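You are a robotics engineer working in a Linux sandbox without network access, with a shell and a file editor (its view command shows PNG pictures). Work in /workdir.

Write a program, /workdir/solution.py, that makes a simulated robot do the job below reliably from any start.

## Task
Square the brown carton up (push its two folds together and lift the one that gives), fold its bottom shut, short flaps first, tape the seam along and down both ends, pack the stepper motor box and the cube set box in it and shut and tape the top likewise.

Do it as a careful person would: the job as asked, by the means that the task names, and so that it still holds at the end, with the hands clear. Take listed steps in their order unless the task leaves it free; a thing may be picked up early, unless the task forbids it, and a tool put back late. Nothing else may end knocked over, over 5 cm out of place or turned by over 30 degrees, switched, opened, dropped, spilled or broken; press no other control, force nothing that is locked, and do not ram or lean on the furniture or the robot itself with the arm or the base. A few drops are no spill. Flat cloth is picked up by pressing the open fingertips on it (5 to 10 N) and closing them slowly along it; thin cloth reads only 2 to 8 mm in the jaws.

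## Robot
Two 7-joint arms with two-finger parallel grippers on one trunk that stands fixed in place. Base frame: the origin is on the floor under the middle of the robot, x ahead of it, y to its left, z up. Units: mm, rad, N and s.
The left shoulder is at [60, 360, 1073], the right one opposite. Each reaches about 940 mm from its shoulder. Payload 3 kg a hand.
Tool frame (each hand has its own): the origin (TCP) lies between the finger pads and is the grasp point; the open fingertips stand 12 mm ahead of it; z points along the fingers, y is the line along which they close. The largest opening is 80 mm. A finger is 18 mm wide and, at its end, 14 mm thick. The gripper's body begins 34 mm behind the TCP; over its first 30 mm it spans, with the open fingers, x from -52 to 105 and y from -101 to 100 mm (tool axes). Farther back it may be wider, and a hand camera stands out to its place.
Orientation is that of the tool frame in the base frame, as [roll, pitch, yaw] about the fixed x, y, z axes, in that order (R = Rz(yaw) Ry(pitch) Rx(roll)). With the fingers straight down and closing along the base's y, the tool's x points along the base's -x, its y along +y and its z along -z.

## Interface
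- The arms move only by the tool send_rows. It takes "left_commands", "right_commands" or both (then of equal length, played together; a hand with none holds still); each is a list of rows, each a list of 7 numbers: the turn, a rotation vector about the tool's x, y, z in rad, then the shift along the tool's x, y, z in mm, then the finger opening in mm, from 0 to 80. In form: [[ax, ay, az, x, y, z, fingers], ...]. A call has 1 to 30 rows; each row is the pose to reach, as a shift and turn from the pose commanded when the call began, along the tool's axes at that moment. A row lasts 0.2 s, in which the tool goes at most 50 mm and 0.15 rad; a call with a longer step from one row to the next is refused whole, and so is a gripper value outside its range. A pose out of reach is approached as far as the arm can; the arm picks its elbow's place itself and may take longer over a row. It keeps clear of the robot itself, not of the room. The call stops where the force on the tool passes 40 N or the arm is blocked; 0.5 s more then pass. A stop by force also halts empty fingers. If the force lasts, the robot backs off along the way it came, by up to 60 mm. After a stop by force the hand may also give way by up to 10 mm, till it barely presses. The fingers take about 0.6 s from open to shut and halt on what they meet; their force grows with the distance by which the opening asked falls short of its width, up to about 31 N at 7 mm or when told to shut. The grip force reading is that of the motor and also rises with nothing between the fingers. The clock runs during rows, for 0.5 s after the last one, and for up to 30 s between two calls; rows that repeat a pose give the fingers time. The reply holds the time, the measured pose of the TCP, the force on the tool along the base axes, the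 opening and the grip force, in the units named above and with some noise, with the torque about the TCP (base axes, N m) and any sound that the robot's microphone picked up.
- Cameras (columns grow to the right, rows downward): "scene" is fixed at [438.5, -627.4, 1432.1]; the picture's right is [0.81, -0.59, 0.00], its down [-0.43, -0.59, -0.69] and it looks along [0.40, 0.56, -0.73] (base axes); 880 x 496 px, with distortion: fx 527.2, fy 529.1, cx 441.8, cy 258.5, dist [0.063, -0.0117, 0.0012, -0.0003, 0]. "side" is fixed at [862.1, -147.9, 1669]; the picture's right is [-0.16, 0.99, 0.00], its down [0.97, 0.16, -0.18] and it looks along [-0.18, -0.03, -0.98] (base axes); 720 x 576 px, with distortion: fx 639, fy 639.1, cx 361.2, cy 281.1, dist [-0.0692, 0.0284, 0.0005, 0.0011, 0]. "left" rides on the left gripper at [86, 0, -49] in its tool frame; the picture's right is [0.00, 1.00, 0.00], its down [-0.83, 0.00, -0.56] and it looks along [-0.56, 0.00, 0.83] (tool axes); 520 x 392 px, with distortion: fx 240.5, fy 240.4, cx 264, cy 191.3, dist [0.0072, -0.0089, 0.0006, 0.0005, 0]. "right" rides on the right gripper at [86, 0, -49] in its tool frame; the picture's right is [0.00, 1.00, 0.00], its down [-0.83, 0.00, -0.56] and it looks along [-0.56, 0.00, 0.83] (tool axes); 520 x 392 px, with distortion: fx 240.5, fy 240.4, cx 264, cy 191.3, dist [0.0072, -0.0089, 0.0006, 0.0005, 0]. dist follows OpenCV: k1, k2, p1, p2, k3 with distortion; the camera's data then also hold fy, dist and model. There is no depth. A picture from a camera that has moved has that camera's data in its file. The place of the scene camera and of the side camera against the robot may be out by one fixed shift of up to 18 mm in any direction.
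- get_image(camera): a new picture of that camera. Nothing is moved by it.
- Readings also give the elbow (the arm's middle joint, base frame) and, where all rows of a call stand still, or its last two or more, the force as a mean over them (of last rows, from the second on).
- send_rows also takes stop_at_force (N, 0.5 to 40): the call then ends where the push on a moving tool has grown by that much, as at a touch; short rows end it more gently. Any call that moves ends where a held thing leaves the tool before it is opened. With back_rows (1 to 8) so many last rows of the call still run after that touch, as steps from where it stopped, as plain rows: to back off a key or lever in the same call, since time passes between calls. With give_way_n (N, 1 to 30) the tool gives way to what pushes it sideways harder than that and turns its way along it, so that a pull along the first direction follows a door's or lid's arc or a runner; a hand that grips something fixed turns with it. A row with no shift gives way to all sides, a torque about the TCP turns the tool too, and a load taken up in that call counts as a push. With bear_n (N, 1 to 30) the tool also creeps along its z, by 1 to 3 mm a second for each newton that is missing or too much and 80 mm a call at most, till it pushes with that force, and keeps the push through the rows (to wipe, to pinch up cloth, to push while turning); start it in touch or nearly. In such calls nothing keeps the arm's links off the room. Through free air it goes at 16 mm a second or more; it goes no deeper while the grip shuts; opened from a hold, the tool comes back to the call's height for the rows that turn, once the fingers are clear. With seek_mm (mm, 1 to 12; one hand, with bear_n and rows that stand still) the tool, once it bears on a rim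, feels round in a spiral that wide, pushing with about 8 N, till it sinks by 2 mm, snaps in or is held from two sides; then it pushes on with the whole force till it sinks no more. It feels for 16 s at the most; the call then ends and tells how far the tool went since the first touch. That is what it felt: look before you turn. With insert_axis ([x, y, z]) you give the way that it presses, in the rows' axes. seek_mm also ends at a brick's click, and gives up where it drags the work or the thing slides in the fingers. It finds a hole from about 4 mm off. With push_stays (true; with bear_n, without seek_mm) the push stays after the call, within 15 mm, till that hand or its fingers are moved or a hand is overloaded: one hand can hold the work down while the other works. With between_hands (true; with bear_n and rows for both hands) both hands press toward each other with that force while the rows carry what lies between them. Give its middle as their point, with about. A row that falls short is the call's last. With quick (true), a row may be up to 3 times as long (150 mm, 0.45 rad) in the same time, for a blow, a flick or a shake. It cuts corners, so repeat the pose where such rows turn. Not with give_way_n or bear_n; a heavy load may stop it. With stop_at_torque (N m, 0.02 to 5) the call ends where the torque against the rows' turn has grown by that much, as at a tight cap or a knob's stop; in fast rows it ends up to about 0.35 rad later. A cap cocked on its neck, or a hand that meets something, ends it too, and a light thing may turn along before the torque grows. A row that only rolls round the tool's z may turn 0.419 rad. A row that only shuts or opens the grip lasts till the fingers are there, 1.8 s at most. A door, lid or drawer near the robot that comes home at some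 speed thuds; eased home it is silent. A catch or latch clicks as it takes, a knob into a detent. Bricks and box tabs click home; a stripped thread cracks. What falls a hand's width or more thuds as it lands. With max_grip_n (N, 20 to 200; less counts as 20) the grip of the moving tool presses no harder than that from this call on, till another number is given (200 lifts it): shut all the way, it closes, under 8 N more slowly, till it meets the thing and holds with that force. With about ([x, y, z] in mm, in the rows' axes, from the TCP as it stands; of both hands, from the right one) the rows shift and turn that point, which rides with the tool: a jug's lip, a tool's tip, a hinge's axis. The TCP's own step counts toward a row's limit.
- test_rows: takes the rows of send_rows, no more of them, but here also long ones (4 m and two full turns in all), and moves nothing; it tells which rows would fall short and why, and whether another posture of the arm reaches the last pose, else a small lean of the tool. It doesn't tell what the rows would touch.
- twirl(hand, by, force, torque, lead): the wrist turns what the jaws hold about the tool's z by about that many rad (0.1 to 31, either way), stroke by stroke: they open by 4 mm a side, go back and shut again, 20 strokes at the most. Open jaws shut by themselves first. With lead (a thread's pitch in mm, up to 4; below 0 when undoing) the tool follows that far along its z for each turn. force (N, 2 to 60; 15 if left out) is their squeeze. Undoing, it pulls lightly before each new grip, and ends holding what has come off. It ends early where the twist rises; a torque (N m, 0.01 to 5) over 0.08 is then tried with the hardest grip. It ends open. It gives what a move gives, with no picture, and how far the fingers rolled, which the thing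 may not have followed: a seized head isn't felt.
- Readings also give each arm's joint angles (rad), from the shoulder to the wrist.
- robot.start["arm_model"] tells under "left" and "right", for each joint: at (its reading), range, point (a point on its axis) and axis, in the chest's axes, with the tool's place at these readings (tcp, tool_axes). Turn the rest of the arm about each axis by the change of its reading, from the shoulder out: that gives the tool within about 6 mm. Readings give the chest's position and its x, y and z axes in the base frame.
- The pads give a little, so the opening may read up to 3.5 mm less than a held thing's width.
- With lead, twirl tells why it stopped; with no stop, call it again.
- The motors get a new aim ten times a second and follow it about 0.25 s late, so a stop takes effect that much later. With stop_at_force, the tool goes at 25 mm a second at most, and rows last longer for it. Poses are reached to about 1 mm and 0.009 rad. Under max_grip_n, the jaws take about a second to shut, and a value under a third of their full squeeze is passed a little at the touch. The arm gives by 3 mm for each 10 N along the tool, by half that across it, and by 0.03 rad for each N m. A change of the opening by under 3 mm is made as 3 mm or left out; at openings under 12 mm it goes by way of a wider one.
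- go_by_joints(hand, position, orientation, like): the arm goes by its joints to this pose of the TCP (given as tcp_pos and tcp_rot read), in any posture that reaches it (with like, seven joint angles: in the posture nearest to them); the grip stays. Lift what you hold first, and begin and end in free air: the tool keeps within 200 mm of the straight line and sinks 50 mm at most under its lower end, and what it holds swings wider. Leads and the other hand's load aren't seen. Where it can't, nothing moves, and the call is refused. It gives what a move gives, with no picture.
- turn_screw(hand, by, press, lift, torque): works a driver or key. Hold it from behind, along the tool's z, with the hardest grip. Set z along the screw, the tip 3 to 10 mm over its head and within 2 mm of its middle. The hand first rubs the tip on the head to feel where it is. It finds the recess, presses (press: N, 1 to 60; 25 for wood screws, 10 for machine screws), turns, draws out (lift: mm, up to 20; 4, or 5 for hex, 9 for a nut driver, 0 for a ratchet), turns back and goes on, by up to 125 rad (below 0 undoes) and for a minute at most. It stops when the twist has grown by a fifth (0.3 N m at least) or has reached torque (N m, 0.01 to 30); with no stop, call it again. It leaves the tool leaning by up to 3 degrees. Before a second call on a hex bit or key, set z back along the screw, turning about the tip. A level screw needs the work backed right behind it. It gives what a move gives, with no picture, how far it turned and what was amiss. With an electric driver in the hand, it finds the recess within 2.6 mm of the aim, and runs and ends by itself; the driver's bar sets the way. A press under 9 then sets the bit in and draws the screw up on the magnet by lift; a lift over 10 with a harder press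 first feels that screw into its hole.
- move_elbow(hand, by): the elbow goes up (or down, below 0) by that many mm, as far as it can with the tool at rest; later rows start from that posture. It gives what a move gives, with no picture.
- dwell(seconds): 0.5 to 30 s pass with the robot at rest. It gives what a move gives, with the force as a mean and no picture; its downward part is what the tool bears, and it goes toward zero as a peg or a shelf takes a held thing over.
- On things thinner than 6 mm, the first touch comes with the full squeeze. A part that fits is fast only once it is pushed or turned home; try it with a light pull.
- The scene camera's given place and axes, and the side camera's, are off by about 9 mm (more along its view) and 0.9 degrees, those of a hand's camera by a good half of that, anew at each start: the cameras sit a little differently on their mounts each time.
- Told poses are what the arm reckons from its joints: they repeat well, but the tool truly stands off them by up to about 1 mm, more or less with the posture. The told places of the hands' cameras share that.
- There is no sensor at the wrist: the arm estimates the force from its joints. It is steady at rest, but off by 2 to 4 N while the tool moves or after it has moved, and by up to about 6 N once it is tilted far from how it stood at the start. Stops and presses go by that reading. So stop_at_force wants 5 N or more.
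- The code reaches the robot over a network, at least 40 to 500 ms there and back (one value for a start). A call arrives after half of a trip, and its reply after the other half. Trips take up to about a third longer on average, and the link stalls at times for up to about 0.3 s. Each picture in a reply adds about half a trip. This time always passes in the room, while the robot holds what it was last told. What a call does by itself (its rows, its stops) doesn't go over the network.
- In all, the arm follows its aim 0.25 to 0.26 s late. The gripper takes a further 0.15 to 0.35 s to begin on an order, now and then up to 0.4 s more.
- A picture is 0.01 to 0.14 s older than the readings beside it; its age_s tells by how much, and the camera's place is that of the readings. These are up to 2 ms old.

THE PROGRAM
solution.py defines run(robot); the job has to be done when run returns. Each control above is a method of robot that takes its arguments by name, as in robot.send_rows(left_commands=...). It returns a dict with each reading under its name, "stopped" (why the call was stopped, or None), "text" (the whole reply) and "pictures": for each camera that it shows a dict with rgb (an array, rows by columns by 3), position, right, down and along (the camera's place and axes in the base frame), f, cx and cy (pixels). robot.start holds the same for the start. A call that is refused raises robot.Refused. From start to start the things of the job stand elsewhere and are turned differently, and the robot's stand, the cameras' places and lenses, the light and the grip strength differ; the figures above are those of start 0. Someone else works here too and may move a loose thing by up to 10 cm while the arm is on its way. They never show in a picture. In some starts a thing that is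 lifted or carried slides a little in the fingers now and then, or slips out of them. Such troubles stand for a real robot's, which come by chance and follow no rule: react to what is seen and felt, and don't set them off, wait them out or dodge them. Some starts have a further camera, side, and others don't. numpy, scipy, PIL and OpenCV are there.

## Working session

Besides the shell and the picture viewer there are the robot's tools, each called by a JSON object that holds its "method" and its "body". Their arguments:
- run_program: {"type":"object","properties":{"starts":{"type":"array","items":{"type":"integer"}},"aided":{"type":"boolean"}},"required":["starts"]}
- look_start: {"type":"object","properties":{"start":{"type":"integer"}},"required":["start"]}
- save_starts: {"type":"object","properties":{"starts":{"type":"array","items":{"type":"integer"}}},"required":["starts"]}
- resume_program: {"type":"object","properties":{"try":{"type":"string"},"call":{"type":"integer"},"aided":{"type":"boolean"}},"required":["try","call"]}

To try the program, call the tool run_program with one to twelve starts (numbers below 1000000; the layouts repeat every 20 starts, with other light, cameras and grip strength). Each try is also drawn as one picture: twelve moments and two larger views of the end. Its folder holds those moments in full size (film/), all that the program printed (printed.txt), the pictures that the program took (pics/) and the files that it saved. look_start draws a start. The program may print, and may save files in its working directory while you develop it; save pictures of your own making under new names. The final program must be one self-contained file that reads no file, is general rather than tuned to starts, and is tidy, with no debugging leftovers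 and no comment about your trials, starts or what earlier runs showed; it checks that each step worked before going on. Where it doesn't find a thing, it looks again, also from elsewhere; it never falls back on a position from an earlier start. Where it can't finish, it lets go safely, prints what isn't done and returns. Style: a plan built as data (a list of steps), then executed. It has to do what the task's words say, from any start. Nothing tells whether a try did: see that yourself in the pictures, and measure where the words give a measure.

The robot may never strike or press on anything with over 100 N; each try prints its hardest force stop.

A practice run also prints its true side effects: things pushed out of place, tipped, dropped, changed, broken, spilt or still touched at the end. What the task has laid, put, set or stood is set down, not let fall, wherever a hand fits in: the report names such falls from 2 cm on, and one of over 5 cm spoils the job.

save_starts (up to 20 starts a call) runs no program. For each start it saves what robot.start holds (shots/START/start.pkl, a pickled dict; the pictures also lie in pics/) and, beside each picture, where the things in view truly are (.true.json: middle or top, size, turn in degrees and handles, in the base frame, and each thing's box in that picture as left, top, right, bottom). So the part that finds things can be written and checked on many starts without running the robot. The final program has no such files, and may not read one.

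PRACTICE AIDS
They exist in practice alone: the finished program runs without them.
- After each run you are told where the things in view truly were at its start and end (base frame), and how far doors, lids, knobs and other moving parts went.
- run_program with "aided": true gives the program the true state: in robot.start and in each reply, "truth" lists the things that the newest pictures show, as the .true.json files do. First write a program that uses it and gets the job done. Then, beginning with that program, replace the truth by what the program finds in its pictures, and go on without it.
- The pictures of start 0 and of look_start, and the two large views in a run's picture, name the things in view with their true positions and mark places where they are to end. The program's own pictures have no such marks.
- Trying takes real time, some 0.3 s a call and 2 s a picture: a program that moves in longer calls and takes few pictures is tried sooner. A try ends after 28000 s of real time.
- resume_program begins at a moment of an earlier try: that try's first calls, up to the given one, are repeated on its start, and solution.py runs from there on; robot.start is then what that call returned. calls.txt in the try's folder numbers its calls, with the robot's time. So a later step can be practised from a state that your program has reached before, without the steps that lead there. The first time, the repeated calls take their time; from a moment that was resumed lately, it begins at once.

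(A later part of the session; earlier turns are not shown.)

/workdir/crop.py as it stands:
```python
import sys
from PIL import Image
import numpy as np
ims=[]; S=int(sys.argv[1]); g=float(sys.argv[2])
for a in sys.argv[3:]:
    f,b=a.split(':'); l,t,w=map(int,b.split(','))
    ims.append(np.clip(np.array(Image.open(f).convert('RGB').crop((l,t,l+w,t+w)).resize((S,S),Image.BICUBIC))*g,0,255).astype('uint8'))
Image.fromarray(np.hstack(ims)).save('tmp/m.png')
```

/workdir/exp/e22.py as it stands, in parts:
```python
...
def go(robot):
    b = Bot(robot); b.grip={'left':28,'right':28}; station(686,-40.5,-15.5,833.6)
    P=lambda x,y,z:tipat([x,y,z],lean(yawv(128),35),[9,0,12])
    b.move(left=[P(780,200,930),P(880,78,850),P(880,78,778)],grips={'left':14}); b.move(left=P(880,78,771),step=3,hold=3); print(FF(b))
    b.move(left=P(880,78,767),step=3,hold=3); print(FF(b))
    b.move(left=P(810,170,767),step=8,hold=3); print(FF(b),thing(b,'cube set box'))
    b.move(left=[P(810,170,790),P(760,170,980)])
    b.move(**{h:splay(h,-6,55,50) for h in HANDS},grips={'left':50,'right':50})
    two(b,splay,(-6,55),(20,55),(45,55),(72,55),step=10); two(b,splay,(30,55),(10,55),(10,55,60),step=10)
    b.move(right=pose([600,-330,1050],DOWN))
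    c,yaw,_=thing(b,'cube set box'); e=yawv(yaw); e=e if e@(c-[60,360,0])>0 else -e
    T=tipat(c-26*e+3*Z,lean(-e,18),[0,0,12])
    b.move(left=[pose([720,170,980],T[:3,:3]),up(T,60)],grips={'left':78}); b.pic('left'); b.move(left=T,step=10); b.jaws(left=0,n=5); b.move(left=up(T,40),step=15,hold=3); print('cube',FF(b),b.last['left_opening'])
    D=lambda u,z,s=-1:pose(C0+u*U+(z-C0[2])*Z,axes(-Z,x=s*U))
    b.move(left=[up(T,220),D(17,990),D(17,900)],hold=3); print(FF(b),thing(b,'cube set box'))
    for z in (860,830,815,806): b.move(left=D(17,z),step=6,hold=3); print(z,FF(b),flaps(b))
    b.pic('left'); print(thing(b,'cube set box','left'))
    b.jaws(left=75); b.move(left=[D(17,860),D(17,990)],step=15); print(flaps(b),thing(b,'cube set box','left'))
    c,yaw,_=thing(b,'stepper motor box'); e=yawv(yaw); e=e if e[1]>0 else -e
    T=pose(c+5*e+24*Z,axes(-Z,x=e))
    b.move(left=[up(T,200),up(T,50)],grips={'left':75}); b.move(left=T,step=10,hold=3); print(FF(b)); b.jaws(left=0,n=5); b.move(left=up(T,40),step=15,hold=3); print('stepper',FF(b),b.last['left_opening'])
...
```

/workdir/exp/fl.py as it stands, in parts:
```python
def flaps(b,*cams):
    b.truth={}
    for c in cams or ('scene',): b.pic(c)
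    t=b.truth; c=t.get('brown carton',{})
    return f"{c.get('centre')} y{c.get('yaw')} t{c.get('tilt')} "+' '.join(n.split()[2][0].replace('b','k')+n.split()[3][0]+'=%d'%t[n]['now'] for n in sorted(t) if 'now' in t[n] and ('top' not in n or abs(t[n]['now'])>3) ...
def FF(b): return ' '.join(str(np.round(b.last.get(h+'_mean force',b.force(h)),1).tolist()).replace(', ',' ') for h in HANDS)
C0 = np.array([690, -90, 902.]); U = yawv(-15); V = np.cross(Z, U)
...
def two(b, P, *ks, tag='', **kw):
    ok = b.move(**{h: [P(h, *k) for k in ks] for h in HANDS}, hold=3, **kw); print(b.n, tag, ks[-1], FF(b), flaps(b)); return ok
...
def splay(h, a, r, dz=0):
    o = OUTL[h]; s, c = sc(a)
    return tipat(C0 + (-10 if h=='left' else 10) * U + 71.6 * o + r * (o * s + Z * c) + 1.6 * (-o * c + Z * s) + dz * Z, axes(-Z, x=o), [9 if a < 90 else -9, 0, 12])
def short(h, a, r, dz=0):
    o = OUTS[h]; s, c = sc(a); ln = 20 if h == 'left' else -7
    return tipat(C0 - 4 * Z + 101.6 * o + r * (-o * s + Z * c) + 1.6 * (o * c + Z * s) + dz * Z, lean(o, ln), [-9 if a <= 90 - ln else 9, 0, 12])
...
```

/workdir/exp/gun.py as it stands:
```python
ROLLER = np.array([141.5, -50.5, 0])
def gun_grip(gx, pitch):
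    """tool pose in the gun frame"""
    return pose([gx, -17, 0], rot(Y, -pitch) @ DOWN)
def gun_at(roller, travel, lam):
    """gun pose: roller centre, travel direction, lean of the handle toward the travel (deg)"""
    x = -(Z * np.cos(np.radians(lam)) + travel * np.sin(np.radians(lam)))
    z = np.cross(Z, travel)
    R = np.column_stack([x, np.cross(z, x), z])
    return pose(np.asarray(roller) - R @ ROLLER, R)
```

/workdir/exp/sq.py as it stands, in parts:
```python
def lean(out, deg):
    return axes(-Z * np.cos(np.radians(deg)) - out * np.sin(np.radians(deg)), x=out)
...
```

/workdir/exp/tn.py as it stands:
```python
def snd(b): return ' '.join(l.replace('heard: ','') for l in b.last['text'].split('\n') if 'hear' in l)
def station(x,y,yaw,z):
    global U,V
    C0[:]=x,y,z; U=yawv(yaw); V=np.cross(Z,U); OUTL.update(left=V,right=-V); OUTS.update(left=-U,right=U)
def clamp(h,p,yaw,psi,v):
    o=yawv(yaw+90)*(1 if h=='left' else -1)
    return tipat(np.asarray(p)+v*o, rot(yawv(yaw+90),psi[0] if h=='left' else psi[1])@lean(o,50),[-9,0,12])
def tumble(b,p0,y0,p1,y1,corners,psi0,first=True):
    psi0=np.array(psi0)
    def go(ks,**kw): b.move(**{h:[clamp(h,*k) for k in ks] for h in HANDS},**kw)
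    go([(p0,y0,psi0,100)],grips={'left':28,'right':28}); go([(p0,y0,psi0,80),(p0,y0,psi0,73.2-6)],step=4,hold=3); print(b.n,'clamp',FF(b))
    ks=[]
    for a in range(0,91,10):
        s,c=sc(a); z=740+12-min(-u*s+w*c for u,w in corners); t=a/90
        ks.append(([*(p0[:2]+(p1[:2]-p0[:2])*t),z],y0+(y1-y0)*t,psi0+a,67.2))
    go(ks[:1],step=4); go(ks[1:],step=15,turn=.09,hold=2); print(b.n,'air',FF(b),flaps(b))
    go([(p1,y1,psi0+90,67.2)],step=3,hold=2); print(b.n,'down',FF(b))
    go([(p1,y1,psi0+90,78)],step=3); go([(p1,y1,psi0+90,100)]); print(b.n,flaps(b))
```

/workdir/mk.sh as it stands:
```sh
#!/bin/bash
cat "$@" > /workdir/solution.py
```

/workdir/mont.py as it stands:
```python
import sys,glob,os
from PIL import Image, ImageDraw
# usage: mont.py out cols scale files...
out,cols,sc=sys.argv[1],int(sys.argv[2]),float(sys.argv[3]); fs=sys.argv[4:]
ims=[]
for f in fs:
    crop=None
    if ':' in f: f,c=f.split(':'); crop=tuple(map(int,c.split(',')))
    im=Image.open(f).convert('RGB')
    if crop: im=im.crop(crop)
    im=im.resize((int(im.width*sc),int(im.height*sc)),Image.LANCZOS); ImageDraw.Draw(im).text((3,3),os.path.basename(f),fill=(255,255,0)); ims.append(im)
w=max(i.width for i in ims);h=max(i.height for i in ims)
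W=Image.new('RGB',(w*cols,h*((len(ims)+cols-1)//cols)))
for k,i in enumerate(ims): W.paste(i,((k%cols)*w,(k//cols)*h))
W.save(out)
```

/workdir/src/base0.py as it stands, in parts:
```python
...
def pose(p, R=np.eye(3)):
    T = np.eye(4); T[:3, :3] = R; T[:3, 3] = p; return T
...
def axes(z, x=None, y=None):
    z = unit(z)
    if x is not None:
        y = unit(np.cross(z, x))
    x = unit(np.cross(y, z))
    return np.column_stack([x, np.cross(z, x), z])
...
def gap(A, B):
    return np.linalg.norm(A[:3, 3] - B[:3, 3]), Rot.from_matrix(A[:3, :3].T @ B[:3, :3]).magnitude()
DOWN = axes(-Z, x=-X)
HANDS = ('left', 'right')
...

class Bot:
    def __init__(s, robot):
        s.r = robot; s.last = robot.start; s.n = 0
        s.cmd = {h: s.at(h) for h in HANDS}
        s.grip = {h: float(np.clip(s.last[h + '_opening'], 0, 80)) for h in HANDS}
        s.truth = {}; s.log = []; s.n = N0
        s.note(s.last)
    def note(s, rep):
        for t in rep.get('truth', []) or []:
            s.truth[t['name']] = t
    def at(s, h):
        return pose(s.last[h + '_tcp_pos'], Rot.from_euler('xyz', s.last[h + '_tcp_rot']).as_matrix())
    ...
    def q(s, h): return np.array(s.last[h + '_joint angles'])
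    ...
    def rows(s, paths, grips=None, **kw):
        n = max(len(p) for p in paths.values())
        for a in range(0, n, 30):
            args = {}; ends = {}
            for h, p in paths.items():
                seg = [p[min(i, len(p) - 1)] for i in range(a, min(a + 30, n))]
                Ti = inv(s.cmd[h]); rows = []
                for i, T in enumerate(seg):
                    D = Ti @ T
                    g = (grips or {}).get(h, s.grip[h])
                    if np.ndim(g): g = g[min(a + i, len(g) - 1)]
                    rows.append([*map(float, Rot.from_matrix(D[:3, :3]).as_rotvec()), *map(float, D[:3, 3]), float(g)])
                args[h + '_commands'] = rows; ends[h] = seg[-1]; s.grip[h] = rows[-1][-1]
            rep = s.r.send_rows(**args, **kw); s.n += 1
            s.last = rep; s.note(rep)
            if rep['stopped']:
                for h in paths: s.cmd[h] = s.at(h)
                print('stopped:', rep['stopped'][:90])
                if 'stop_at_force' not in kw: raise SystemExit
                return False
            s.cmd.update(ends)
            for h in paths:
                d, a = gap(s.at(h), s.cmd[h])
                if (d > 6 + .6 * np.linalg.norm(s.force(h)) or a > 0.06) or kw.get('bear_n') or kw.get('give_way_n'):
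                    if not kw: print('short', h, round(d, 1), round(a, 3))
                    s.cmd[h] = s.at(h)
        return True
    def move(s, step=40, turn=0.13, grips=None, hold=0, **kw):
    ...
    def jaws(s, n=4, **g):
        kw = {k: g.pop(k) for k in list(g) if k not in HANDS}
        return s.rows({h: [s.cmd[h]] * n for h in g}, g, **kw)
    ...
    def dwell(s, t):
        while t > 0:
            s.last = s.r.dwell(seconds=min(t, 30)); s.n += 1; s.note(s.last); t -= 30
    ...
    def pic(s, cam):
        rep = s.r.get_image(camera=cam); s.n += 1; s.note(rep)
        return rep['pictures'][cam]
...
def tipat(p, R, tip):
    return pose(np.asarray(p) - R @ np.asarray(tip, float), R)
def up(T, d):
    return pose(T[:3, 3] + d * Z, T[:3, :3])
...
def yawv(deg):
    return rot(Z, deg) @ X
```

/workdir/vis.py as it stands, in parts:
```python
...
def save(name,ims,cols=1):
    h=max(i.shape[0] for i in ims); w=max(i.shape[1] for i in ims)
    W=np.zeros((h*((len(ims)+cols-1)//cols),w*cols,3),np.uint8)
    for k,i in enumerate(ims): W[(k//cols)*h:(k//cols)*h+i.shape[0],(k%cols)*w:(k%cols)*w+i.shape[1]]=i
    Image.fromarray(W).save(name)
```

{"method": "resume_program", "body": {"try": "023_start15", "call": 204, "aided": true}}

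```text
start 15: the program ran to its end; ended at 543 s after 25 calls; force stops 1, the hardest at 45 N; side effects: kit carton back top is still touched; kit cubes is still touched; kit carton back is still touched; picture: runs/024_start15/film.png
truly, at the start (base frame, mm): brown carton middle [693.0, -51.0, 742.0], turned -97.0 degrees; stepper motor box middle [727.0, 267.0, 765.0], turned -92.0 degrees; brown carton inside top [653.0, -46.0, 813.0], turned -97.0 degrees; cube set box middle [880.0, 78.0, 755.0], turned 52.0 degrees; brown carton back bottom flap middle [595.0, -180.0, 751.0], turned to 0.0 degrees (shut 90.0, open 0.0); brown carton back wall middle [675.0, -190.0, 751.0], turned to 178.0 degrees (shut 90.0, open 0.0); brown carton right wall middle [672.0, -220.0, 744.0], turned to 2.0 degrees (shut 90.0, open 0.0); brown carton back top flap middle [756.0, -200.0, 751.0], turned to 0.0 degrees (shut 90.0, open 0.0); brown carton front bottom flap middle [612.0, -41.0, 742.0], turned to 0.0 degrees (shut 90.0, open 0.0); brown carton right top flap middle [749.0, -229.0, 744.0], turned to -0.0 degrees (shut 90.0, open 0.0); brown carton left bottom flap middle [619.0, -12.0, 748.0], turned to 0.0 degrees (shut 90.0, open 0.0); brown carton left wall middle [696.0, -21.0, 748.0], turned to 2.0 degrees (shut 90.0, open 0.0); brown carton front top flap middle [773.0, -61.0, 742.0], turned to 0.0 degrees (shut 90.0, open 0.0); brown carton left top flap middle [773.0, -31.0, 748.0], turned to 0.0 degrees (shut 90.0, open 0.0)
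truly, at the end (base frame, mm): brown carton middle [595.0, -142.0, 745.0], turned -40.0 degrees; stepper motor box middle [702.0, 303.0, 765.0], turned -95.0 degrees; brown carton inside top [574.0, -168.0, 820.0], turned -40.0 degrees; cube set box middle [730.0, -58.0, 823.0], turned -17.0 degrees; brown carton back top flap middle [649.0, -82.0, 858.0], turned to 45.2 degrees (shut 90.0, open 0.0); brown carton right top flap middle [728.0, -144.0, 811.0], turned to 0.5 degrees (shut 90.0, open 0.0); brown carton front top flap middle [647.0, -79.0, 742.0], turned to 4.6 degrees (shut 90.0, open 0.0); brown carton back wall middle [605.0, -135.0, 889.0], turned to 91.5 degrees (shut 90.0, open 0.0); brown carton left top flap middle [572.0, -14.0, 811.0], turned to 0.3 degrees (shut 90.0, open 0.0); brown carton right wall middle [679.0, -204.0, 817.0], turned to 88.5 degrees (shut 90.0, open 0.0); brown carton back bottom flap middle [575.0, -172.0, 857.0], turned to 90.0 degrees (shut 90.0, open 0.0); brown carton right bottom flap middle [626.0, -211.0, 821.0], turned to 93.2 degrees (shut 90.0, open 0.0); brown carton left wall middle [522.0, -73.0, 817.0], turned to 88.5 degrees (shut 90.0, open 0.0); brown carton front bottom flap middle [568.0, -174.0, 785.0], turned to 90.4 degrees (shut 90.0, open 0.0); brown carton left bottom flap middle [524.0, -126.0, 819.0], turned to 93.4 degrees (shut 90.0, open 0.0); carton leaflet middle [1095.0, -169.0, 873.0], turned -91.0 degrees
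truly, parts that move: brown carton back bottom flap turns from 90 (shut) to 0 (open) degrees: 0 at the start, 0 to 90.4 on the way, 90 at the end; brown carton back wall turns from 90 (shut) to 0 (open) degrees: 178 at the start, 91.5 to 178 on the way, 91.5 at the end; brown carton right wall turns from 90 (shut) to 0 (open) degrees: 2 at the start, 2 to 88.5 on the way, 88.5 at the end; brown carton back top flap turns from 90 (shut) to 0 (open) degrees: 0 at the start, -68.5 to 45.5 on the way, 45.2 at the end; brown carton front bottom flap turns from 90 (shut) to 0 (open) degrees: 0 at the start, 0 to 90.5 on the way, 90.4 at the end; brown carton right top flap turns from 90 (shut) to 0 (open) degrees: -0 at the start, -0 to 0.5 on the way, 0.5 at the end; brown carton left bottom flap turns from 90 (shut) to 0 (open) degrees: 0 at the start, 0 to 96 on the way, 93.4 at the end; brown carton left wall turns from 90 (shut) to 0 (open) degrees: 2 at the start, 2 to 88.5 on the way, 88.5 at the end
[0.2 -0.3 -1.1] [1.2 -0.3 -0.3]
[-1.6 0.0 1.3] [1.2 -0.3 -0.3]
[1.8 -2.0 4.1] [1.2 -0.3 -0.6] (array([809., 168., 755.]), 52.0, 0)
212  (72, 55) [0.4 -2.4 2.8] [-0.4 0.6 5.1] [703.0, 29.0, 787.0] y-15.0 t90 kb=90 kt=-68 fb=90 ft=-68 lb=93 lw=88 rb=93 rw=88
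214  (10, 55, 60) [-0.6 -0.6 -1.7] [-0.9 -0.6 -0.8] [703.0, 29.0, 787.0] y-15.0 t90 kb=90 kt=-33 fb=90 ft=-33 lb=93 lw=88 rb=93 rw=88
cube [-1.2 -0.9 -3.5] [-2.7 -0.2 -1.8] 54.6
[0.5 -0.3 -0.3] [-2.4 -1.2 -2.5] (array([726., -51., 878.]), -15.0, 18)
860 [-1.2 0.5 3.2] [-2.9 -1.0 -2.2] [595.0, -140.0, 743.0] y-39.0 t2 kb=90 kt=34 fb=90 lb=93 lw=88 rb=93 rw=88
short left 17.0 0.067
830 [-4.1 3.1 23.2] [-2.8 -1.1 -2.3] [595.0, -140.0, 746.0] y-39.0 t6 kb=90 kt=45 fb=90 ft=5 lb=93 lw=88 rb=93 rw=88
stopped: stopped in row 4 (left hand): the force on the tool passed its limit at 45 N (the readings
```

View /workdir/runs/024_start15/film.png

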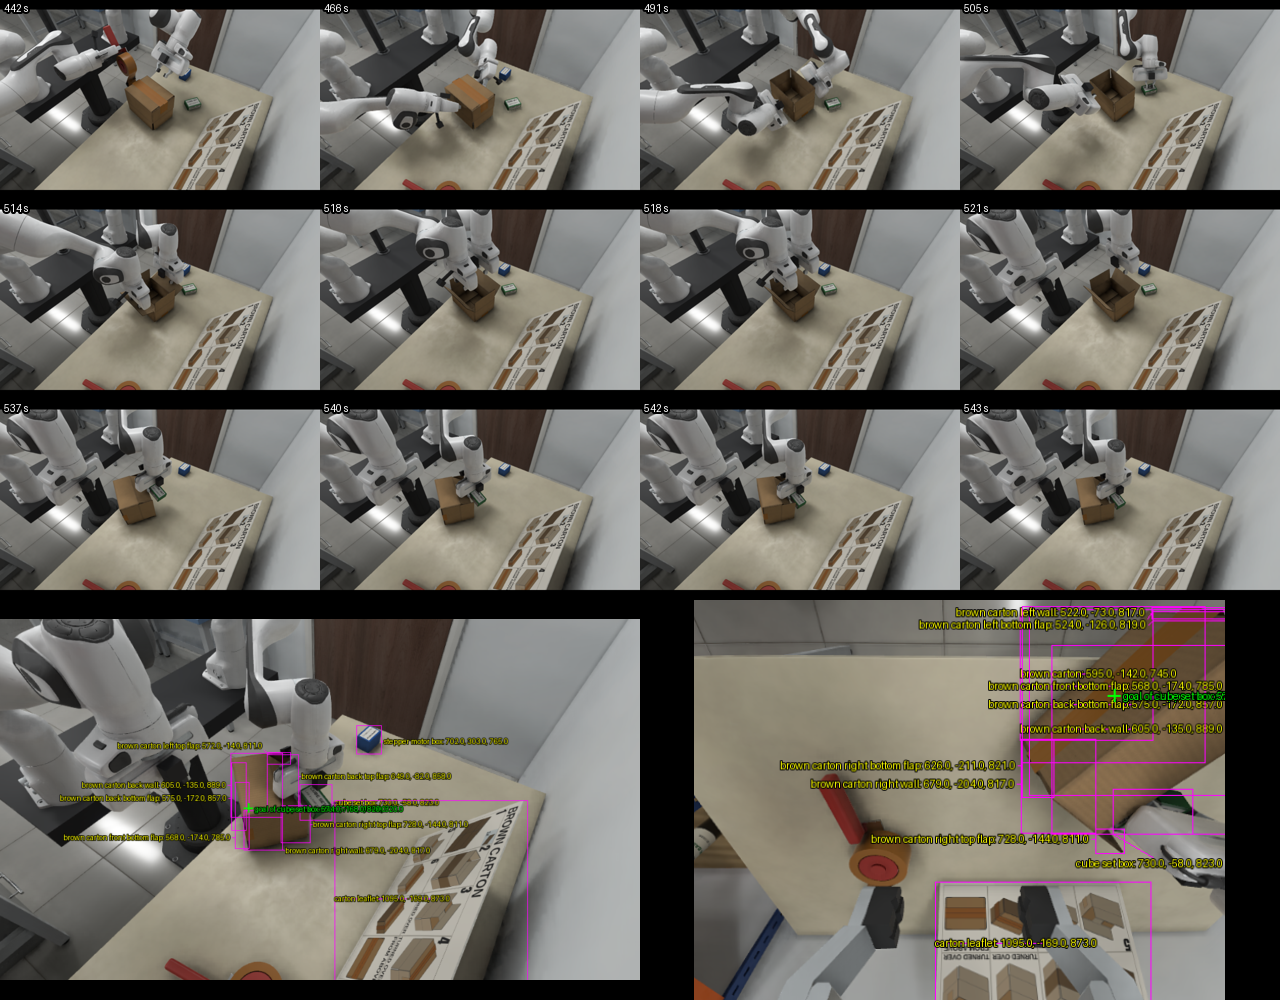

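```bash
cd /workdir
grep -n -B1 -A3 get_image runs/024_start15/calls.txt | tail -32 | head -14; python - <<'E'
s=open('exp/e22.py').read()
a=s.index("    P=lambda x,y,z"); b=s.index("    b.move(**{h:splay(h,-6,55,50)")
s=s[:a]+'''    b.grip['left']=14; T=pose([809,168,765],axes(-Z,x=yawv(52))); T2=pose([810,190,765.5],axes(-Z,x=Y))
    b.move(left=[up(T,200),up(T,50)],grips={'left':78}); b.move(left=T,step=10); b.jaws(left=0); b.move(left=[up(T,40),up(T2,40),up(T2,5)],step=20); b.move(left=T2,step=3); b.jaws(left=78); b.move(left=up(T2,220))
'''+s[b:]
s=s.replace("N0=204","N0=210").replace("e=e if e@(c-[60,360,0])>0 else -e","e=e if e[1]<0 else -e").replace("pose([720,170,980],T[:3,:3])","pose([780,220,980],T[:3,:3])")
open('exp/e22.py','w').write(s)
E
./mk.sh src/base0.py exp/sq.py exp/gun.py exp/fl.py exp/tn.py exp/e22.py; TRUTH="[dict(name='cube set box',centre=[810,190,755],yaw=90,tilt=0),dict(name='stepper motor box',centre=[702,303,765],yaw=-92,tilt=0)]" python -W ignore dry.py tmp/st.pkl | grep -E 'BAD|Err|STEP'
```

```text
198-198 489.7 s send_rows
199-199 491.1 s send_rows
200-200 491.9 s send_rows
201:201 491.9 s get_image
202-202 493.5 s send_rows
203:203 493.5 s get_image
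204:204 493.6 s get_image
205-205 497.4 s send_rows
206-206 499.1 s send_rows
207-207 500.7 s send_rows
208-208 504.9 s send_rows
209:209 504.9 s get_image
210-210 507.5 s send_rows
211-211 509.9 s send_rows
```

{"method": "resume_program", "body": {"try": "024_start15", "call": 210, "aided": true}}

```text
start 15: the program ran to its end; ended at 517 s after 4 calls; force stops 0; side effects: none; picture: runs/025_start15/film.png
truly, at the start (base frame, mm): brown carton middle [693.0, -51.0, 742.0], turned -97.0 degrees; stepper motor box middle [727.0, 267.0, 765.0], turned -92.0 degrees; brown carton inside top [653.0, -46.0, 813.0], turned -97.0 degrees; cube set box middle [880.0, 78.0, 755.0], turned 52.0 degrees; brown carton back bottom flap middle [595.0, -180.0, 751.0], turned to 0.0 degrees (shut 90.0, open 0.0); brown carton back wall middle [675.0, -190.0, 751.0], turned to 178.0 degrees (shut 90.0, open 0.0); brown carton right wall middle [672.0, -220.0, 744.0], turned to 2.0 degrees (shut 90.0, open 0.0); brown carton back top flap middle [756.0, -200.0, 751.0], turned to 0.0 degrees (shut 90.0, open 0.0); brown carton front bottom flap middle [612.0, -41.0, 742.0], turned to 0.0 degrees (shut 90.0, open 0.0); brown carton right top flap middle [749.0, -229.0, 744.0], turned to -0.0 degrees (shut 90.0, open 0.0); brown carton left bottom flap middle [619.0, -12.0, 748.0], turned to 0.0 degrees (shut 90.0, open 0.0); brown carton left wall middle [696.0, -21.0, 748.0], turned to 2.0 degrees (shut 90.0, open 0.0); brown carton front top flap middle [773.0, -61.0, 742.0], turned to 0.0 degrees (shut 90.0, open 0.0); brown carton left top flap middle [773.0, -31.0, 748.0], turned to 0.0 degrees (shut 90.0, open 0.0)
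truly, at the end (base frame, mm): brown carton middle [703.0, 30.0, 787.0], turned -16.0 degrees; stepper motor box middle [702.0, 303.0, 765.0], turned -95.0 degrees; brown carton inside top [684.0, -39.0, 748.0], turned -16.0 degrees; cube set box middle [806.0, 171.0, 755.0], turned 57.0 degrees; brown carton back top flap middle [667.0, -109.0, 869.0], turned to 1.1 degrees (shut 90.0, open 0.0); brown carton back wall middle [667.0, -109.0, 787.0], turned to 91.5 degrees (shut 90.0, open 0.0); brown carton right top flap middle [783.0, -68.0, 865.0], turned to 0.0 degrees (shut 90.0, open 0.0); brown carton left top flap middle [587.0, -12.0, 865.0], turned to 0.1 degrees (shut 90.0, open 0.0); brown carton front top flap middle [703.0, 30.0, 869.0], turned to 0.1 degrees (shut 90.0, open 0.0); brown carton back bottom flap middle [677.0, -75.0, 742.0], turned to 90.2 degrees (shut 90.0, open 0.0); brown carton right wall middle [783.0, -68.0, 787.0], turned to 88.5 degrees (shut 90.0, open 0.0); brown carton left wall middle [587.0, -12.0, 787.0], turned to 88.5 degrees (shut 90.0, open 0.0); brown carton front bottom flap middle [693.0, -5.0, 742.0], turned to 90.5 degrees (shut 90.0, open 0.0); brown carton right bottom flap middle [749.0, -59.0, 748.0], turned to 93.4 degrees (shut 90.0, open 0.0); brown carton left bottom flap middle [622.0, -21.0, 748.0], turned to 93.7 degrees (shut 90.0, open 0.0); red tape gun middle [851.0, -501.0, 769.0], turned 8.0 degrees
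truly, parts that move: brown carton back bottom flap turns from 90 (shut) to 0 (open) degrees: 0 at the start, 0 to 90.2 on the way, 90.2 at the end; brown carton back wall turns from 90 (shut) to 0 (open) degrees: 178 at the start, 91.5 to 178 on the way, 91.5 at the end; brown carton right wall turns from 90 (shut) to 0 (open) degrees: 2 at the start, 2 to 88.5 on the way, 88.5 at the end; brown carton back top flap turns from 90 (shut) to 0 (open) degrees: 0 at the start, 0 to 1.1 on the way, 1.1 at the end; brown carton front bottom flap turns from 90 (shut) to 0 (open) degrees: 0 at the start, 0 to 90.5 on the way, 90.5 at the end; brown carton right top flap turns from 90 (shut) to 0 (open) degrees: -0 at the start, -0 to -0 on the way, 0 at the end; brown carton left bottom flap turns from 90 (shut) to 0 (open) degrees: 0 at the start, 0 to 93.7 on the way, 93.7 at the end; brown carton left wall turns from 90 (shut) to 0 (open) degrees: 2 at the start, 2 to 88.5 on the way, 88.5 at the end
stopped: stopped in row 5 (left hand): the held thing left the tool; the commanded pose is now the
```

```bash
cd /workdir; ls runs/025_start15/film; tail -5 runs/025_start15/calls.txt; f=($(ls runs/025_start15/film/*.png | tail -3)); python crop.py 420 1.2 ${f[0]}:280,100,180 ${f[1]}:280,100,180 ${f[2]}:280,100,180
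```

```text
00_494s.png
01_494s.png
02_494s.png
03_494s.png
04_494s.png
05_494s.png
06_517s.png
07_517s.png
08_517s.png
09_517s.png
10_517s.png
11_517s.png
210 507.5 s send_rows
211 511.4 s send_rows
212 513.1 s send_rows
213 514.9 s send_rows
214 516.6 s send_rows
```

View /workdir/tmp/m.png

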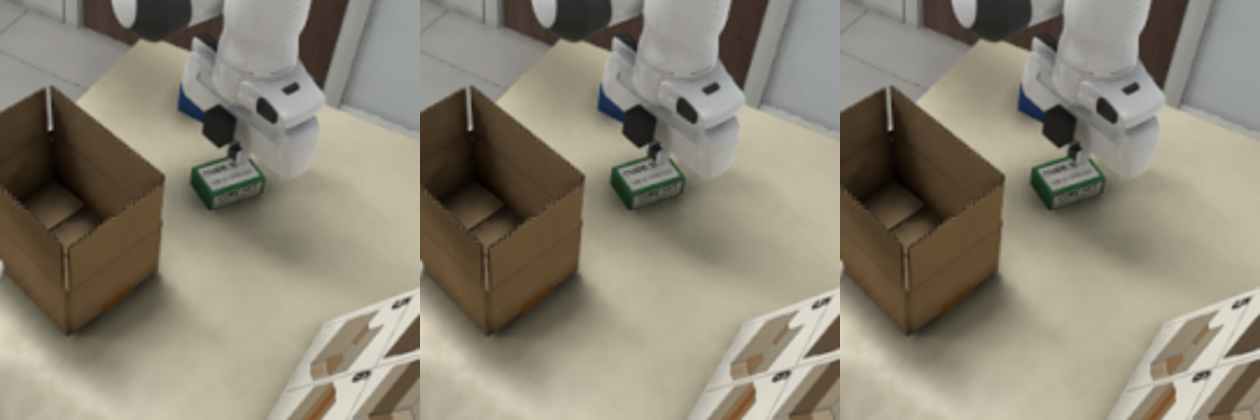

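```bash
cd /workdir
python - <<'E'
s=open('exp/e22.py').read()
s=s.replace("N0=210","N0=214").replace("T=pose([809,168,765],axes(-Z,x=yawv(52)))","T=pose([806,171,765],axes(-Z,x=yawv(57)))").replace("[up(T,200),up(T,50)],grips={'left':78})","[up(T,50)],grips={'left':78},hold=4)")
open('exp/e22.py','w').write(s)
E
./mk.sh src/base0.py exp/sq.py exp/gun.py exp/fl.py exp/tn.py exp/e22.py
```

```text
(no output)
```

{"method": "resume_program", "body": {"try": "025_start15", "call": 214, "aided": true}}

```text
start 15: the program ran to its end; ended at 613 s after 58 calls; force stops 0; side effects: kit carton left top is still touched; kit carton right top is still touched; picture: runs/026_start15/film.png
truly, at the start (base frame, mm): brown carton middle [693.0, -51.0, 742.0], turned -97.0 degrees; stepper motor box middle [727.0, 267.0, 765.0], turned -92.0 degrees; brown carton inside top [653.0, -46.0, 813.0], turned -97.0 degrees; cube set box middle [880.0, 78.0, 755.0], turned 52.0 degrees; brown carton back bottom flap middle [595.0, -180.0, 751.0], turned to 0.0 degrees (shut 90.0, open 0.0); brown carton back wall middle [675.0, -190.0, 751.0], turned to 178.0 degrees (shut 90.0, open 0.0); brown carton right wall middle [672.0, -220.0, 744.0], turned to 2.0 degrees (shut 90.0, open 0.0); brown carton back top flap middle [756.0, -200.0, 751.0], turned to 0.0 degrees (shut 90.0, open 0.0); brown carton front bottom flap middle [612.0, -41.0, 742.0], turned to 0.0 degrees (shut 90.0, open 0.0); brown carton right top flap middle [749.0, -229.0, 744.0], turned to -0.0 degrees (shut 90.0, open 0.0); brown carton left bottom flap middle [619.0, -12.0, 748.0], turned to 0.0 degrees (shut 90.0, open 0.0); brown carton left wall middle [696.0, -21.0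, 748.0], turned to 2.0 degrees (shut 90.0, open 0.0); brown carton front top flap middle [773.0, -61.0, 742.0], turned to 0.0 degrees (shut 90.0, open 0.0); brown carton left top flap middle [773.0, -31.0, 748.0], turned to 0.0 degrees (shut 90.0, open 0.0)
truly, at the end (base frame, mm): brown carton middle [703.0, 30.0, 787.0], turned -16.0 degrees; stepper motor box middle [647.0, -32.0, 772.0], turned 164.0 degrees; brown carton inside top [683.0, -39.0, 748.0], turned -16.0 degrees; cube set box middle [723.0, -52.0, 762.0], turned 165.0 degrees; brown carton left top flap middle [619.0, -20.0, 843.0], turned to 66.2 degrees (shut 90.0, open 0.0); brown carton right top flap middle [755.0, -60.0, 850.0], turned to 53.6 degrees (shut 90.0, open 0.0); brown carton left wall middle [587.0, -12.0, 787.0], turned to 88.5 degrees (shut 90.0, open 0.0); brown carton right wall middle [783.0, -68.0, 787.0], turned to 88.5 degrees (shut 90.0, open 0.0); brown carton left bottom flap middle [622.0, -21.0, 746.0], turned to 89.9 degrees (shut 90.0, open 0.0); brown carton front top flap middle [709.0, 49.0, 863.0], turned to -33.9 degrees (shut 90.0, open 0.0); brown carton back top flap middle [661.0, -128.0, 863.0], turned to -33.4 degrees (shut 90.0, open 0.0); brown carton back wall middle [667.0, -109.0, 787.0], turned to 91.5 degrees (shut 90.0, open 0.0); brown carton right bottom flap middle [748.0, -59.0, 746.0], turned to 89.9 degrees (shut 90.0, open 0.0); brown carton front bottom flap middle [693.0, -4.0, 742.0], turned to 90.3 degrees (shut 90.0, open 0.0); brown carton back bottom flap middle [677.0, -75.0, 742.0], turned to 90.0 degrees (shut 90.0, open 0.0); carton leaflet middle [1095.0, -169.0, 873.0], turned -91.0 degrees
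truly, parts that move: brown carton back bottom flap turns from 90 (shut) to 0 (open) degrees: 0 at the start, 0 to 90.2 on the way, 90 at the end; brown carton back wall turns from 90 (shut) to 0 (open) degrees: 178 at the start, 91.5 to 178 on the way, 91.5 at the end; brown carton right wall turns from 90 (shut) to 0 (open) degrees: 2 at the start, 2 to 88.5 on the way, 88.5 at the end; brown carton back top flap turns from 90 (shut) to 0 (open) degrees: 0 at the start, -67.7 to 1.1 on the way, -33.4 at the end; brown carton front bottom flap turns from 90 (shut) to 0 (open) degrees: 0 at the start, 0 to 90.5 on the way, 90.3 at the end; brown carton right top flap turns from 90 (shut) to 0 (open) degrees: -0 at the start, -0 to 55.7 on the way, 53.6 at the end; brown carton left bottom flap turns from 90 (shut) to 0 (open) degrees: 0 at the start, 0 to 93.7 on the way, 89.9 at the end; brown carton left wall turns from 90 (shut) to 0 (open) degrees: 2 at the start, 2 to 88.5 on the way, 88.5 at the end
223  (72, 55) [-1.8 -2.4 3.0] [-1.3 0.8 5.0] [702.0, 30.0, 787.0] y-15.0 t90 kb=90 kt=-67 fb=90 ft=-68 lb=93 lw=88 rb=93 rw=88
225  (10, 55, 60) [-0.2 0.1 -2.3] [-0.7 -0.6 -1.3] [702.0, 30.0, 787.0] y-15.0 t90 kb=90 kt=-33 fb=90 ft=-33 lb=93 lw=88 rb=93 rw=88
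cube [1.6 0.4 -2.6] [-1.6 -0.9 -1.4] 54.6
[-0.1 0.5 -2.4] [-0.5 -0.4 -0.6] (array([726., -51., 876.]), 165.0, 18)
860 [0.4 -0.5 -1.6] [-0.6 -0.7 -0.4] [702.0, 30.0, 787.0] y-15.0 t90 kb=90 kt=-33 fb=90 ft=-33 lb=93 lw=88 rb=93 rw=88
830 [0.4 0.2 1.7] [-0.6 -0.6 -0.4] [702.0, 30.0, 787.0] y-15.0 t90 kb=90 kt=-38 fb=90 ft=-36 lb=93 lw=88 rb=93 rw=88
815 [0.5 0.5 7.3] [-0.6 -0.6 -0.4] [702.0, 30.0, 787.0] y-15.0 t90 kb=90 kt=-48 fb=90 ft=-47 lb=93 lw=88 rb=93 rw=88
806 [-1.3 -0.7 13.1] [-0.7 -0.6 -0.4] [702.0, 30.0, 787.0] y-15.0 t90 kb=90 kt=-57 fb=90 ft=-53 lb=93 lw=88 rb=93 rw=88
(array([727., -53., 792.]), 165.0, 18)
short left 12.1 0.003
short left 13.0 0.008
[702.0, 30.0, 787.0] y-15.0 t90 kb=90 kt=-33 fb=90 ft=-33 lb=93 lw=88 rb=90 rw=88 (array([723., -52., 762.]), 166.0, 0)
[-0.9 0.1 -1.4] [-0.6 -1.1 0.4]
stepper [-0.1 -1.6 -5.1] [-1.1 -1.2 0.6] 49.9
830 [1.7 -0.4 -2.6] [-0.9 -1.7 0.2] [702.0, 29.0, 787.0] y-15.0 t90 kb=90 kt=-36 fb=90 ft=-37 lb=93 lw=88 rb=90 rw=88
810 [-2.7 -2.0 8.8] [-0.8 -1.7 0.2] [702.0, 29.0, 787.0] y-15.0 t90 kb=90 kt=-55 fb=90 ft=-51 lb=93 lw=88 rb=90 rw=88
803 [-1.7 -1.3 14.2] [-0.9 -1.6 0.2] [702.0, 29.0, 787.0] y-15.0 t90 kb=90 kt=-61 fb=90 ft=-56 lb=93 lw=88 rb=90 rw=88
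short left 15.3 0.015
short left 14.8 0.012
[702.0, 30.0, 787.0] y-16.0 t90 kb=90 kt=-33 fb=90 ft=-33 lb=89 lw=88 rb=90 rw=88 (array([646., -33., 772.]), 164.0, 0) [-0.026  0.759  0.833  1.456 -0.586  1.196 -2.525]
268  (-10, 55) [0.9 -0.9 -1.8] [-0.7 -0.1 -0.2] [702.0, 30.0, 787.0] y-16.0 t90 kb=90 kt=-33 fb=90 ft=-33 lb=89 lw=88 rb=90 rw=88
short left 24.9 0.01
short right 41.7 0.011
270  (108, 36) [1.2 0.2 4.8] [-1.2 -0.1 5.6] [703.0, 30.0, 787.0] y-16.0 t90 kb=90 kt=-33 fb=90 ft=-33 lb=89 lt=67 lw=88 rb=89 rt=55 rw=88
stopped: stopped in row 2 (left hand): the arm was blocked (hand on something outside); the command
```

```bash
cd /workdir; ls runs/026_start15/pics | grep png | tail -22 | tr '\n' ' '; f=($(ls runs/026_start15/pics/*scene.png | tail -11)); l=($(ls runs/026_start15/pics/*left.png | tail -4)); python crop.py 390 1.3 ${f[0]}:320,60,280 ${f[1]}:320,60,280 ${f[6]}:320,60,280 ${f[10]}:320,60,280; cp tmp/m.png tmp/a.png; python mont.py tmp/b.png 3 1 ${l[1]} ${l[2]} ${l[3]}; python -c "
from PIL import Image
a=Image.open('tmp/a.png');b=Image.open('tmp/b.png');W=Image.new('RGB',(1560,782));W.paste(a,(0,0));W.paste(b,(0,390));W.save('tmp/m.png')"
```

```text
266_scene.png 268_scene.png 270_scene.png 272_left.png 277_scene.png 279_scene.png 281_scene.png 283_scene.png 285_scene.png 286_left.png 287_left.png 290_scene.png 291_left.png 292_scene.png 299_scene.png 301_scene.png 303_scene.png 306_scene.png 307_left.png 309_side.png 311_scene.png 313_scene.png 
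```

View /workdir/tmp/m.png

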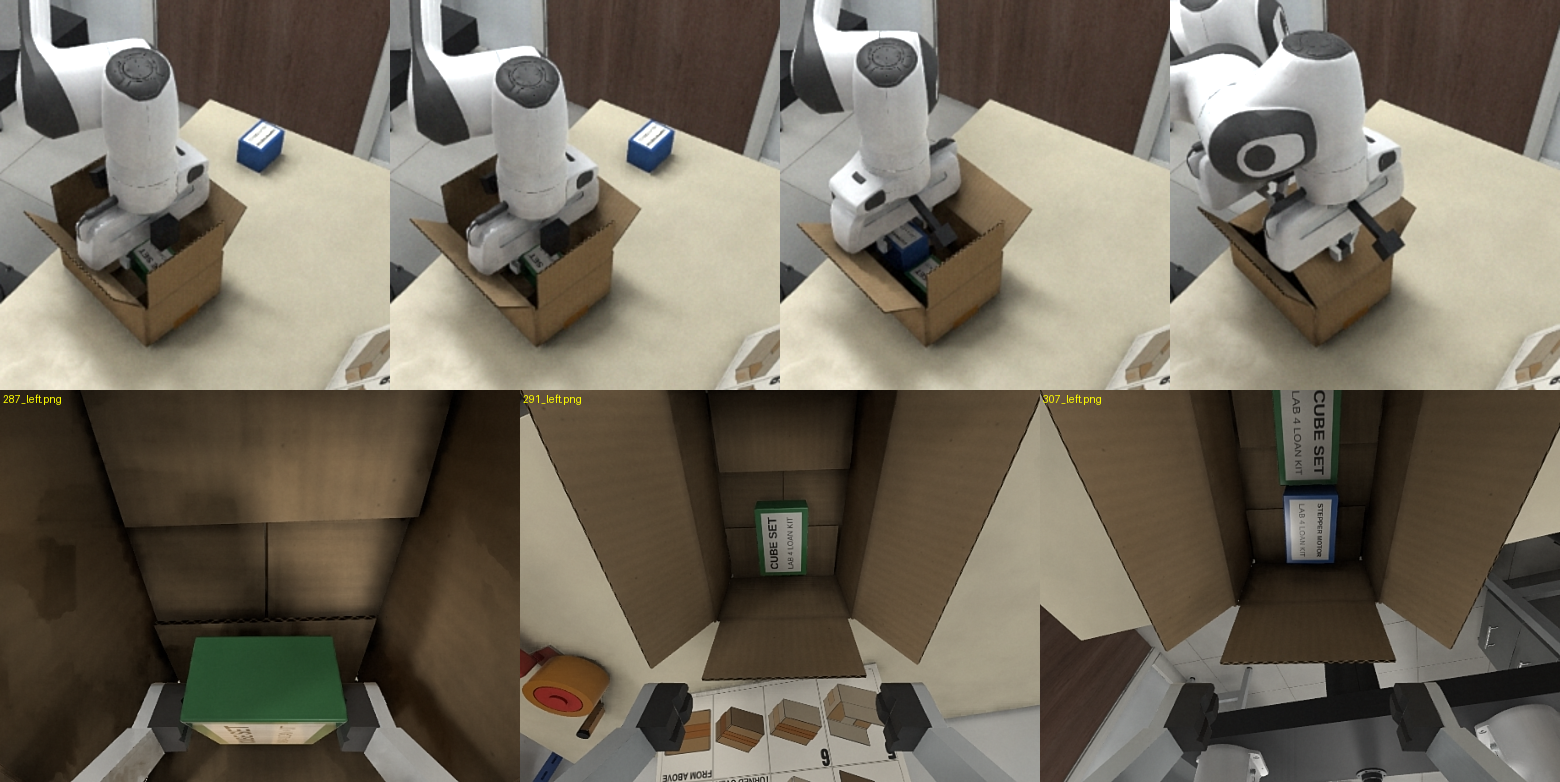

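```bash
cd /workdir; tail -9 runs/026_start15/calls.txt; cat > exp/e23.py <<'E'
N0=269
def run(robot):
    try: go(robot)
    except SystemExit: pass
def go(robot):
    b = Bot(robot); b.grip={'left':0,'right':0}; station(686,-40.5,-15.5,833.6)
    for k in ((20,55),(45,50),(55,48),(62,46),(70,45),(80,42)):
        b.move(**{h:short(h,*k) for h in HANDS},hold=3,step=8)
        print(k,FF(b),[np.round(b.at(h)[:3,3]-short(h,*k)[:3,3],1) for h in HANDS],flaps(b),b.q('right'))
        print([l for l in b.last['text'].split('\n') if not l.startswith(('left_','right_','chest','time'))])
        if gap(b.at('right'),short('right',*k))[0]>8: break
    b.pic('left'); b.pic('right'); b.pic('side')
E
./mk.sh src/base0.py exp/sq.py exp/gun.py exp/fl.py exp/tn.py exp/e23.py
```

```text
264 600.0 s get_image
265 600.1 s get_image
266 606.1 s send_rows
267 606.1 s get_image
268 608.5 s send_rows
269 608.6 s get_image
270 611.9 s send_rows
271 612.0 s get_image
272 612.8 s send_rows
```

{"method": "resume_program", "body": {"try": "026_start15", "call": 269, "aided": true}}

```text
start 15: the program ran to its end; ended at 607 s after 5 calls; force stops 0; side effects: none; picture: runs/027_start15/film.png
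truly, at the start (base frame, mm): brown carton middle [693.0, -51.0, 742.0], turned -97.0 degrees; stepper motor box middle [727.0, 267.0, 765.0], turned -92.0 degrees; brown carton inside top [653.0, -46.0, 813.0], turned -97.0 degrees; cube set box middle [880.0, 78.0, 755.0], turned 52.0 degrees; brown carton back bottom flap middle [595.0, -180.0, 751.0], turned to 0.0 degrees (shut 90.0, open 0.0); brown carton back wall middle [675.0, -190.0, 751.0], turned to 178.0 degrees (shut 90.0, open 0.0); brown carton right wall middle [672.0, -220.0, 744.0], turned to 2.0 degrees (shut 90.0, open 0.0); brown carton back top flap middle [756.0, -200.0, 751.0], turned to 0.0 degrees (shut 90.0, open 0.0); brown carton front bottom flap middle [612.0, -41.0, 742.0], turned to 0.0 degrees (shut 90.0, open 0.0); brown carton right top flap middle [749.0, -229.0, 744.0], turned to -0.0 degrees (shut 90.0, open 0.0); brown carton left bottom flap middle [619.0, -12.0, 748.0], turned to 0.0 degrees (shut 90.0, open 0.0); brown carton left wall middle [696.0, -21.0, 748.0], turned to 2.0 degrees (shut 90.0, open 0.0); brown carton front top flap middle [773.0, -61.0, 742.0], turned to 0.0 degrees (shut 90.0, open 0.0); brown carton left top flap middle [773.0, -31.0, 748.0], turned to 0.0 degrees (shut 90.0, open 0.0)
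truly, at the end (base frame, mm): brown carton middle [702.0, 30.0, 787.0], turned -15.0 degrees; stepper motor box middle [693.0, 251.0, 765.0], turned -111.0 degrees; cube set box middle [722.0, -51.0, 762.0], turned 166.0 degrees; brown carton right top flap middle [782.0, -67.0, 865.0], turned to 1.1 degrees (shut 90.0, open 0.0); brown carton right wall middle [782.0, -67.0, 787.0], turned to 88.5 degrees (shut 90.0, open 0.0); brown carton front top flap middle [707.0, 49.0, 863.0], turned to -33.9 degrees (shut 90.0, open 0.0); brown carton back top flap middle [662.0, -129.0, 863.0], turned to -33.4 degrees (shut 90.0, open 0.0); brown carton left top flap middle [586.0, -13.0, 865.0], turned to 0.1 degrees (shut 90.0, open 0.0); brown carton right bottom flap middle [748.0, -58.0, 746.0], turned to 90.1 degrees (shut 90.0, open 0.0); brown carton back wall middle [667.0, -110.0, 787.0], turned to 91.5 degrees (shut 90.0, open 0.0); brown carton back bottom flap middle [676.0, -75.0, 742.0], turned to 90.1 degrees (shut 90.0, open 0.0); brown carton front bottom flap middle [692.0, -5.0, 742.0], turned to 90.4 degrees (shut 90.0, open 0.0); brown carton left wall middle [586.0, -13.0, 787.0], turned to 88.5 degrees (shut 90.0, open 0.0); brown carton left bottom flap middle [621.0, -22.0, 748.0], turned to 93.4 degrees (shut 90.0, open 0.0); carton leaflet middle [1095.0, -169.0, 873.0], turned -91.0 degrees
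truly, parts that move: brown carton back bottom flap turns from 90 (shut) to 0 (open) degrees: 0 at the start, 0 to 90.2 on the way, 90.1 at the end; brown carton back wall turns from 90 (shut) to 0 (open) degrees: 178 at the start, 91.5 to 178 on the way, 91.5 at the end; brown carton right wall turns from 90 (shut) to 0 (open) degrees: 2 at the start, 2 to 88.5 on the way, 88.5 at the end; brown carton back top flap turns from 90 (shut) to 0 (open) degrees: 0 at the start, -67.7 to 1.1 on the way, -33.4 at the end; brown carton front bottom flap turns from 90 (shut) to 0 (open) degrees: 0 at the start, 0 to 90.5 on the way, 90.4 at the end; brown carton right top flap turns from 90 (shut) to 0 (open) degrees: -0 at the start, -0 to 1.1 on the way, 1.1 at the end; brown carton left bottom flap turns from 90 (shut) to 0 (open) degrees: 0 at the start, 0 to 93.7 on the way, 93.4 at the end; brown carton left wall turns from 90 (shut) to 0 (open) degrees: 2 at the start, 2 to 88.5 on the way, 88.5 at the end
short left 139.3 0.89
short right 18.5 0.004
(20, 55) [0.2 -0.5 -1.4] [-0.4 -0.7 -0.8] [array([ 35.5, 110.2,  77.4]), array([17.8, -4.9,  1.2])] [702.0, 30.0, 787.0] y-15.0 t90 kb=90 kt=-33 fb=90 ft=-33 lb=93 lw=88 rb=90 rw=88 [-0.08   1.122  0.859  1.077 -0.908  1.187 -2.14 ]
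['left hand out of reach, approached as far as the arm can: row 9 (row 9: the arm would meet the other arm; short by 7.0 mm and 0.035 rad)', "left joints allow a turn about the tool's z of: [0.0, -0.524]", "right joints allow a turn about the tool's z of: [0.175, -1.571]"]
```

```bash
cd /workdir
python - <<'E'
s=open('src/base0.py').read()
s=s.replace("            s.last = rep; s.note(rep)\n            if rep['stopped']:","            s.last = rep; s.note(rep)\n            for l in rep['text'].split('\\n'):\n                if l and not l.startswith(('left_','right_','chest','time','heard','stopped')) and 'joints allow' not in l: print('  !',s.n,l[:200])\n            if rep['stopped']:")
s=s.replace("if 'stop_at_force' not in kw: raise SystemExit","if 'held thing' in rep['stopped']: raise Slip\n                if 'stop_at_force' not in kw: raise SystemExit").replace("class Bot:","class Slip(Exception): pass\nclass Bot:")
s=s.replace("""                    if not kw: print('short', h, round(d, 1), round(a, 3))
                    s.cmd[h] = s.at(h)""","""                    if not kw: print('short', h, round(d, 1), round(a, 3))
                    if kw or 'out of reach' in rep['text']: s.cmd[h] = s.at(h)""")
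open('src/base0.py','w').write(s)
E
sed -n 215,232p runs/026_start15/calls.txt | tr '\n' ';'; cat > exp/e24.py <<'E'
N0=227
def run(robot):
    try: go(robot)
    except SystemExit: pass
def thing(b,n,cam='scene'):
    b.pic(cam); t=b.truth[n]; return np.array(t['centre'],float),t['yaw'],t['tilt']
def go(robot):
    b = Bot(robot); b.grip={'left':50,'right':50}; station(685,-40,-15.5,833.6)
    b.move(right=pose([600,-330,1050],DOWN))
    D=lambda u,z,s=-1:pose(C0+u*U+(z-C0[2])*Z,axes(-Z,x=s*U))
    for name,off,h,ln,u,s in (('cube set box',26,3,18,17,-1),('stepper motor box',5,12,0,-38,1)):
      for k in range(3):
        try:
            c,yaw,_=thing(b,name); e=yawv(yaw); e=e if e[1]>0 else -e
            T=tipat(c+off*e+h*Z,lean(e,ln),[0,0,12])
            b.move(left=[pose([750,220,990],T[:3,:3]),up(T,60)],grips={'left':78}); b.move(left=T,step=10); b.jaws(left=0,n=5)
            b.move(left=[up(T,40),up(T,220),D(u,990,s),D(u,850,s)],hold=3)
            for z in (830,820,812,804):
                b.move(left=D(u,z,s),step=6,hold=3); print(z,b.at('left')[2,3],FF(b),b.last['left_wrist_torque'],flaps(b)[-70:],thing(b,name)[0])
            b.dwell(2); print(b.at('left')[2,3],FF(b),b.q('left'))
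            b.jaws(left=70); b.move(left=[D(u,860,s),D(u,990,s)],step=15); print(thing(b,name,'left')); break
        except Slip: b.move(left=up(b.cmd['left'],990-b.cmd['left'][2,3]),grips={'left':78})
    b.move(left=[pose(C0+40*V-60*U+160*Z,axes(-Z,x=V)),short('left',-10,55,80)],right=[pose(C0-160*V+100*U+180*Z,axes(-Z,x=-V)),short('right',-10,55,80)],grips={'left':0,'right':0})
    two(b,short,(-10,55),step=15); print(b.q('left'),b.q('right'))
    for k in ((20,55),(45,50),(58,48),(70,45),(90,40),(108,36)):
        two(b,short,k,step=8); print([np.round(b.at(h)[:3,3]-short(h,*k)[:3,3],1) for h in HANDS])
        if gap(b.at('right'),short('right',*k))[0]>8: break
    b.pic('left'); b.pic('right'); b.pic('side')
E
./mk.sh src/base0.py exp/sq.py exp/gun.py exp/fl.py exp/tn.py exp/e24.py
```

```text
215 520.6 s send_rows;216 522.1 s send_rows;217 523.7 s send_rows;218 526.1 s send_rows;219 527.0 s send_rows;220 528.6 s send_rows;221 530.4 s send_rows;222 532.6 s send_rows;223 536.6 s send_rows;224 536.7 s get_image;225 540.3 s send_rows;226 540.3 s get_image;227 543.1 s send_rows;228 543.2 s get_image;229 545.9 s send_rows;230 546.0 s get_image;231 547.8 s send_rows;232 549.7 s send_rows;
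```

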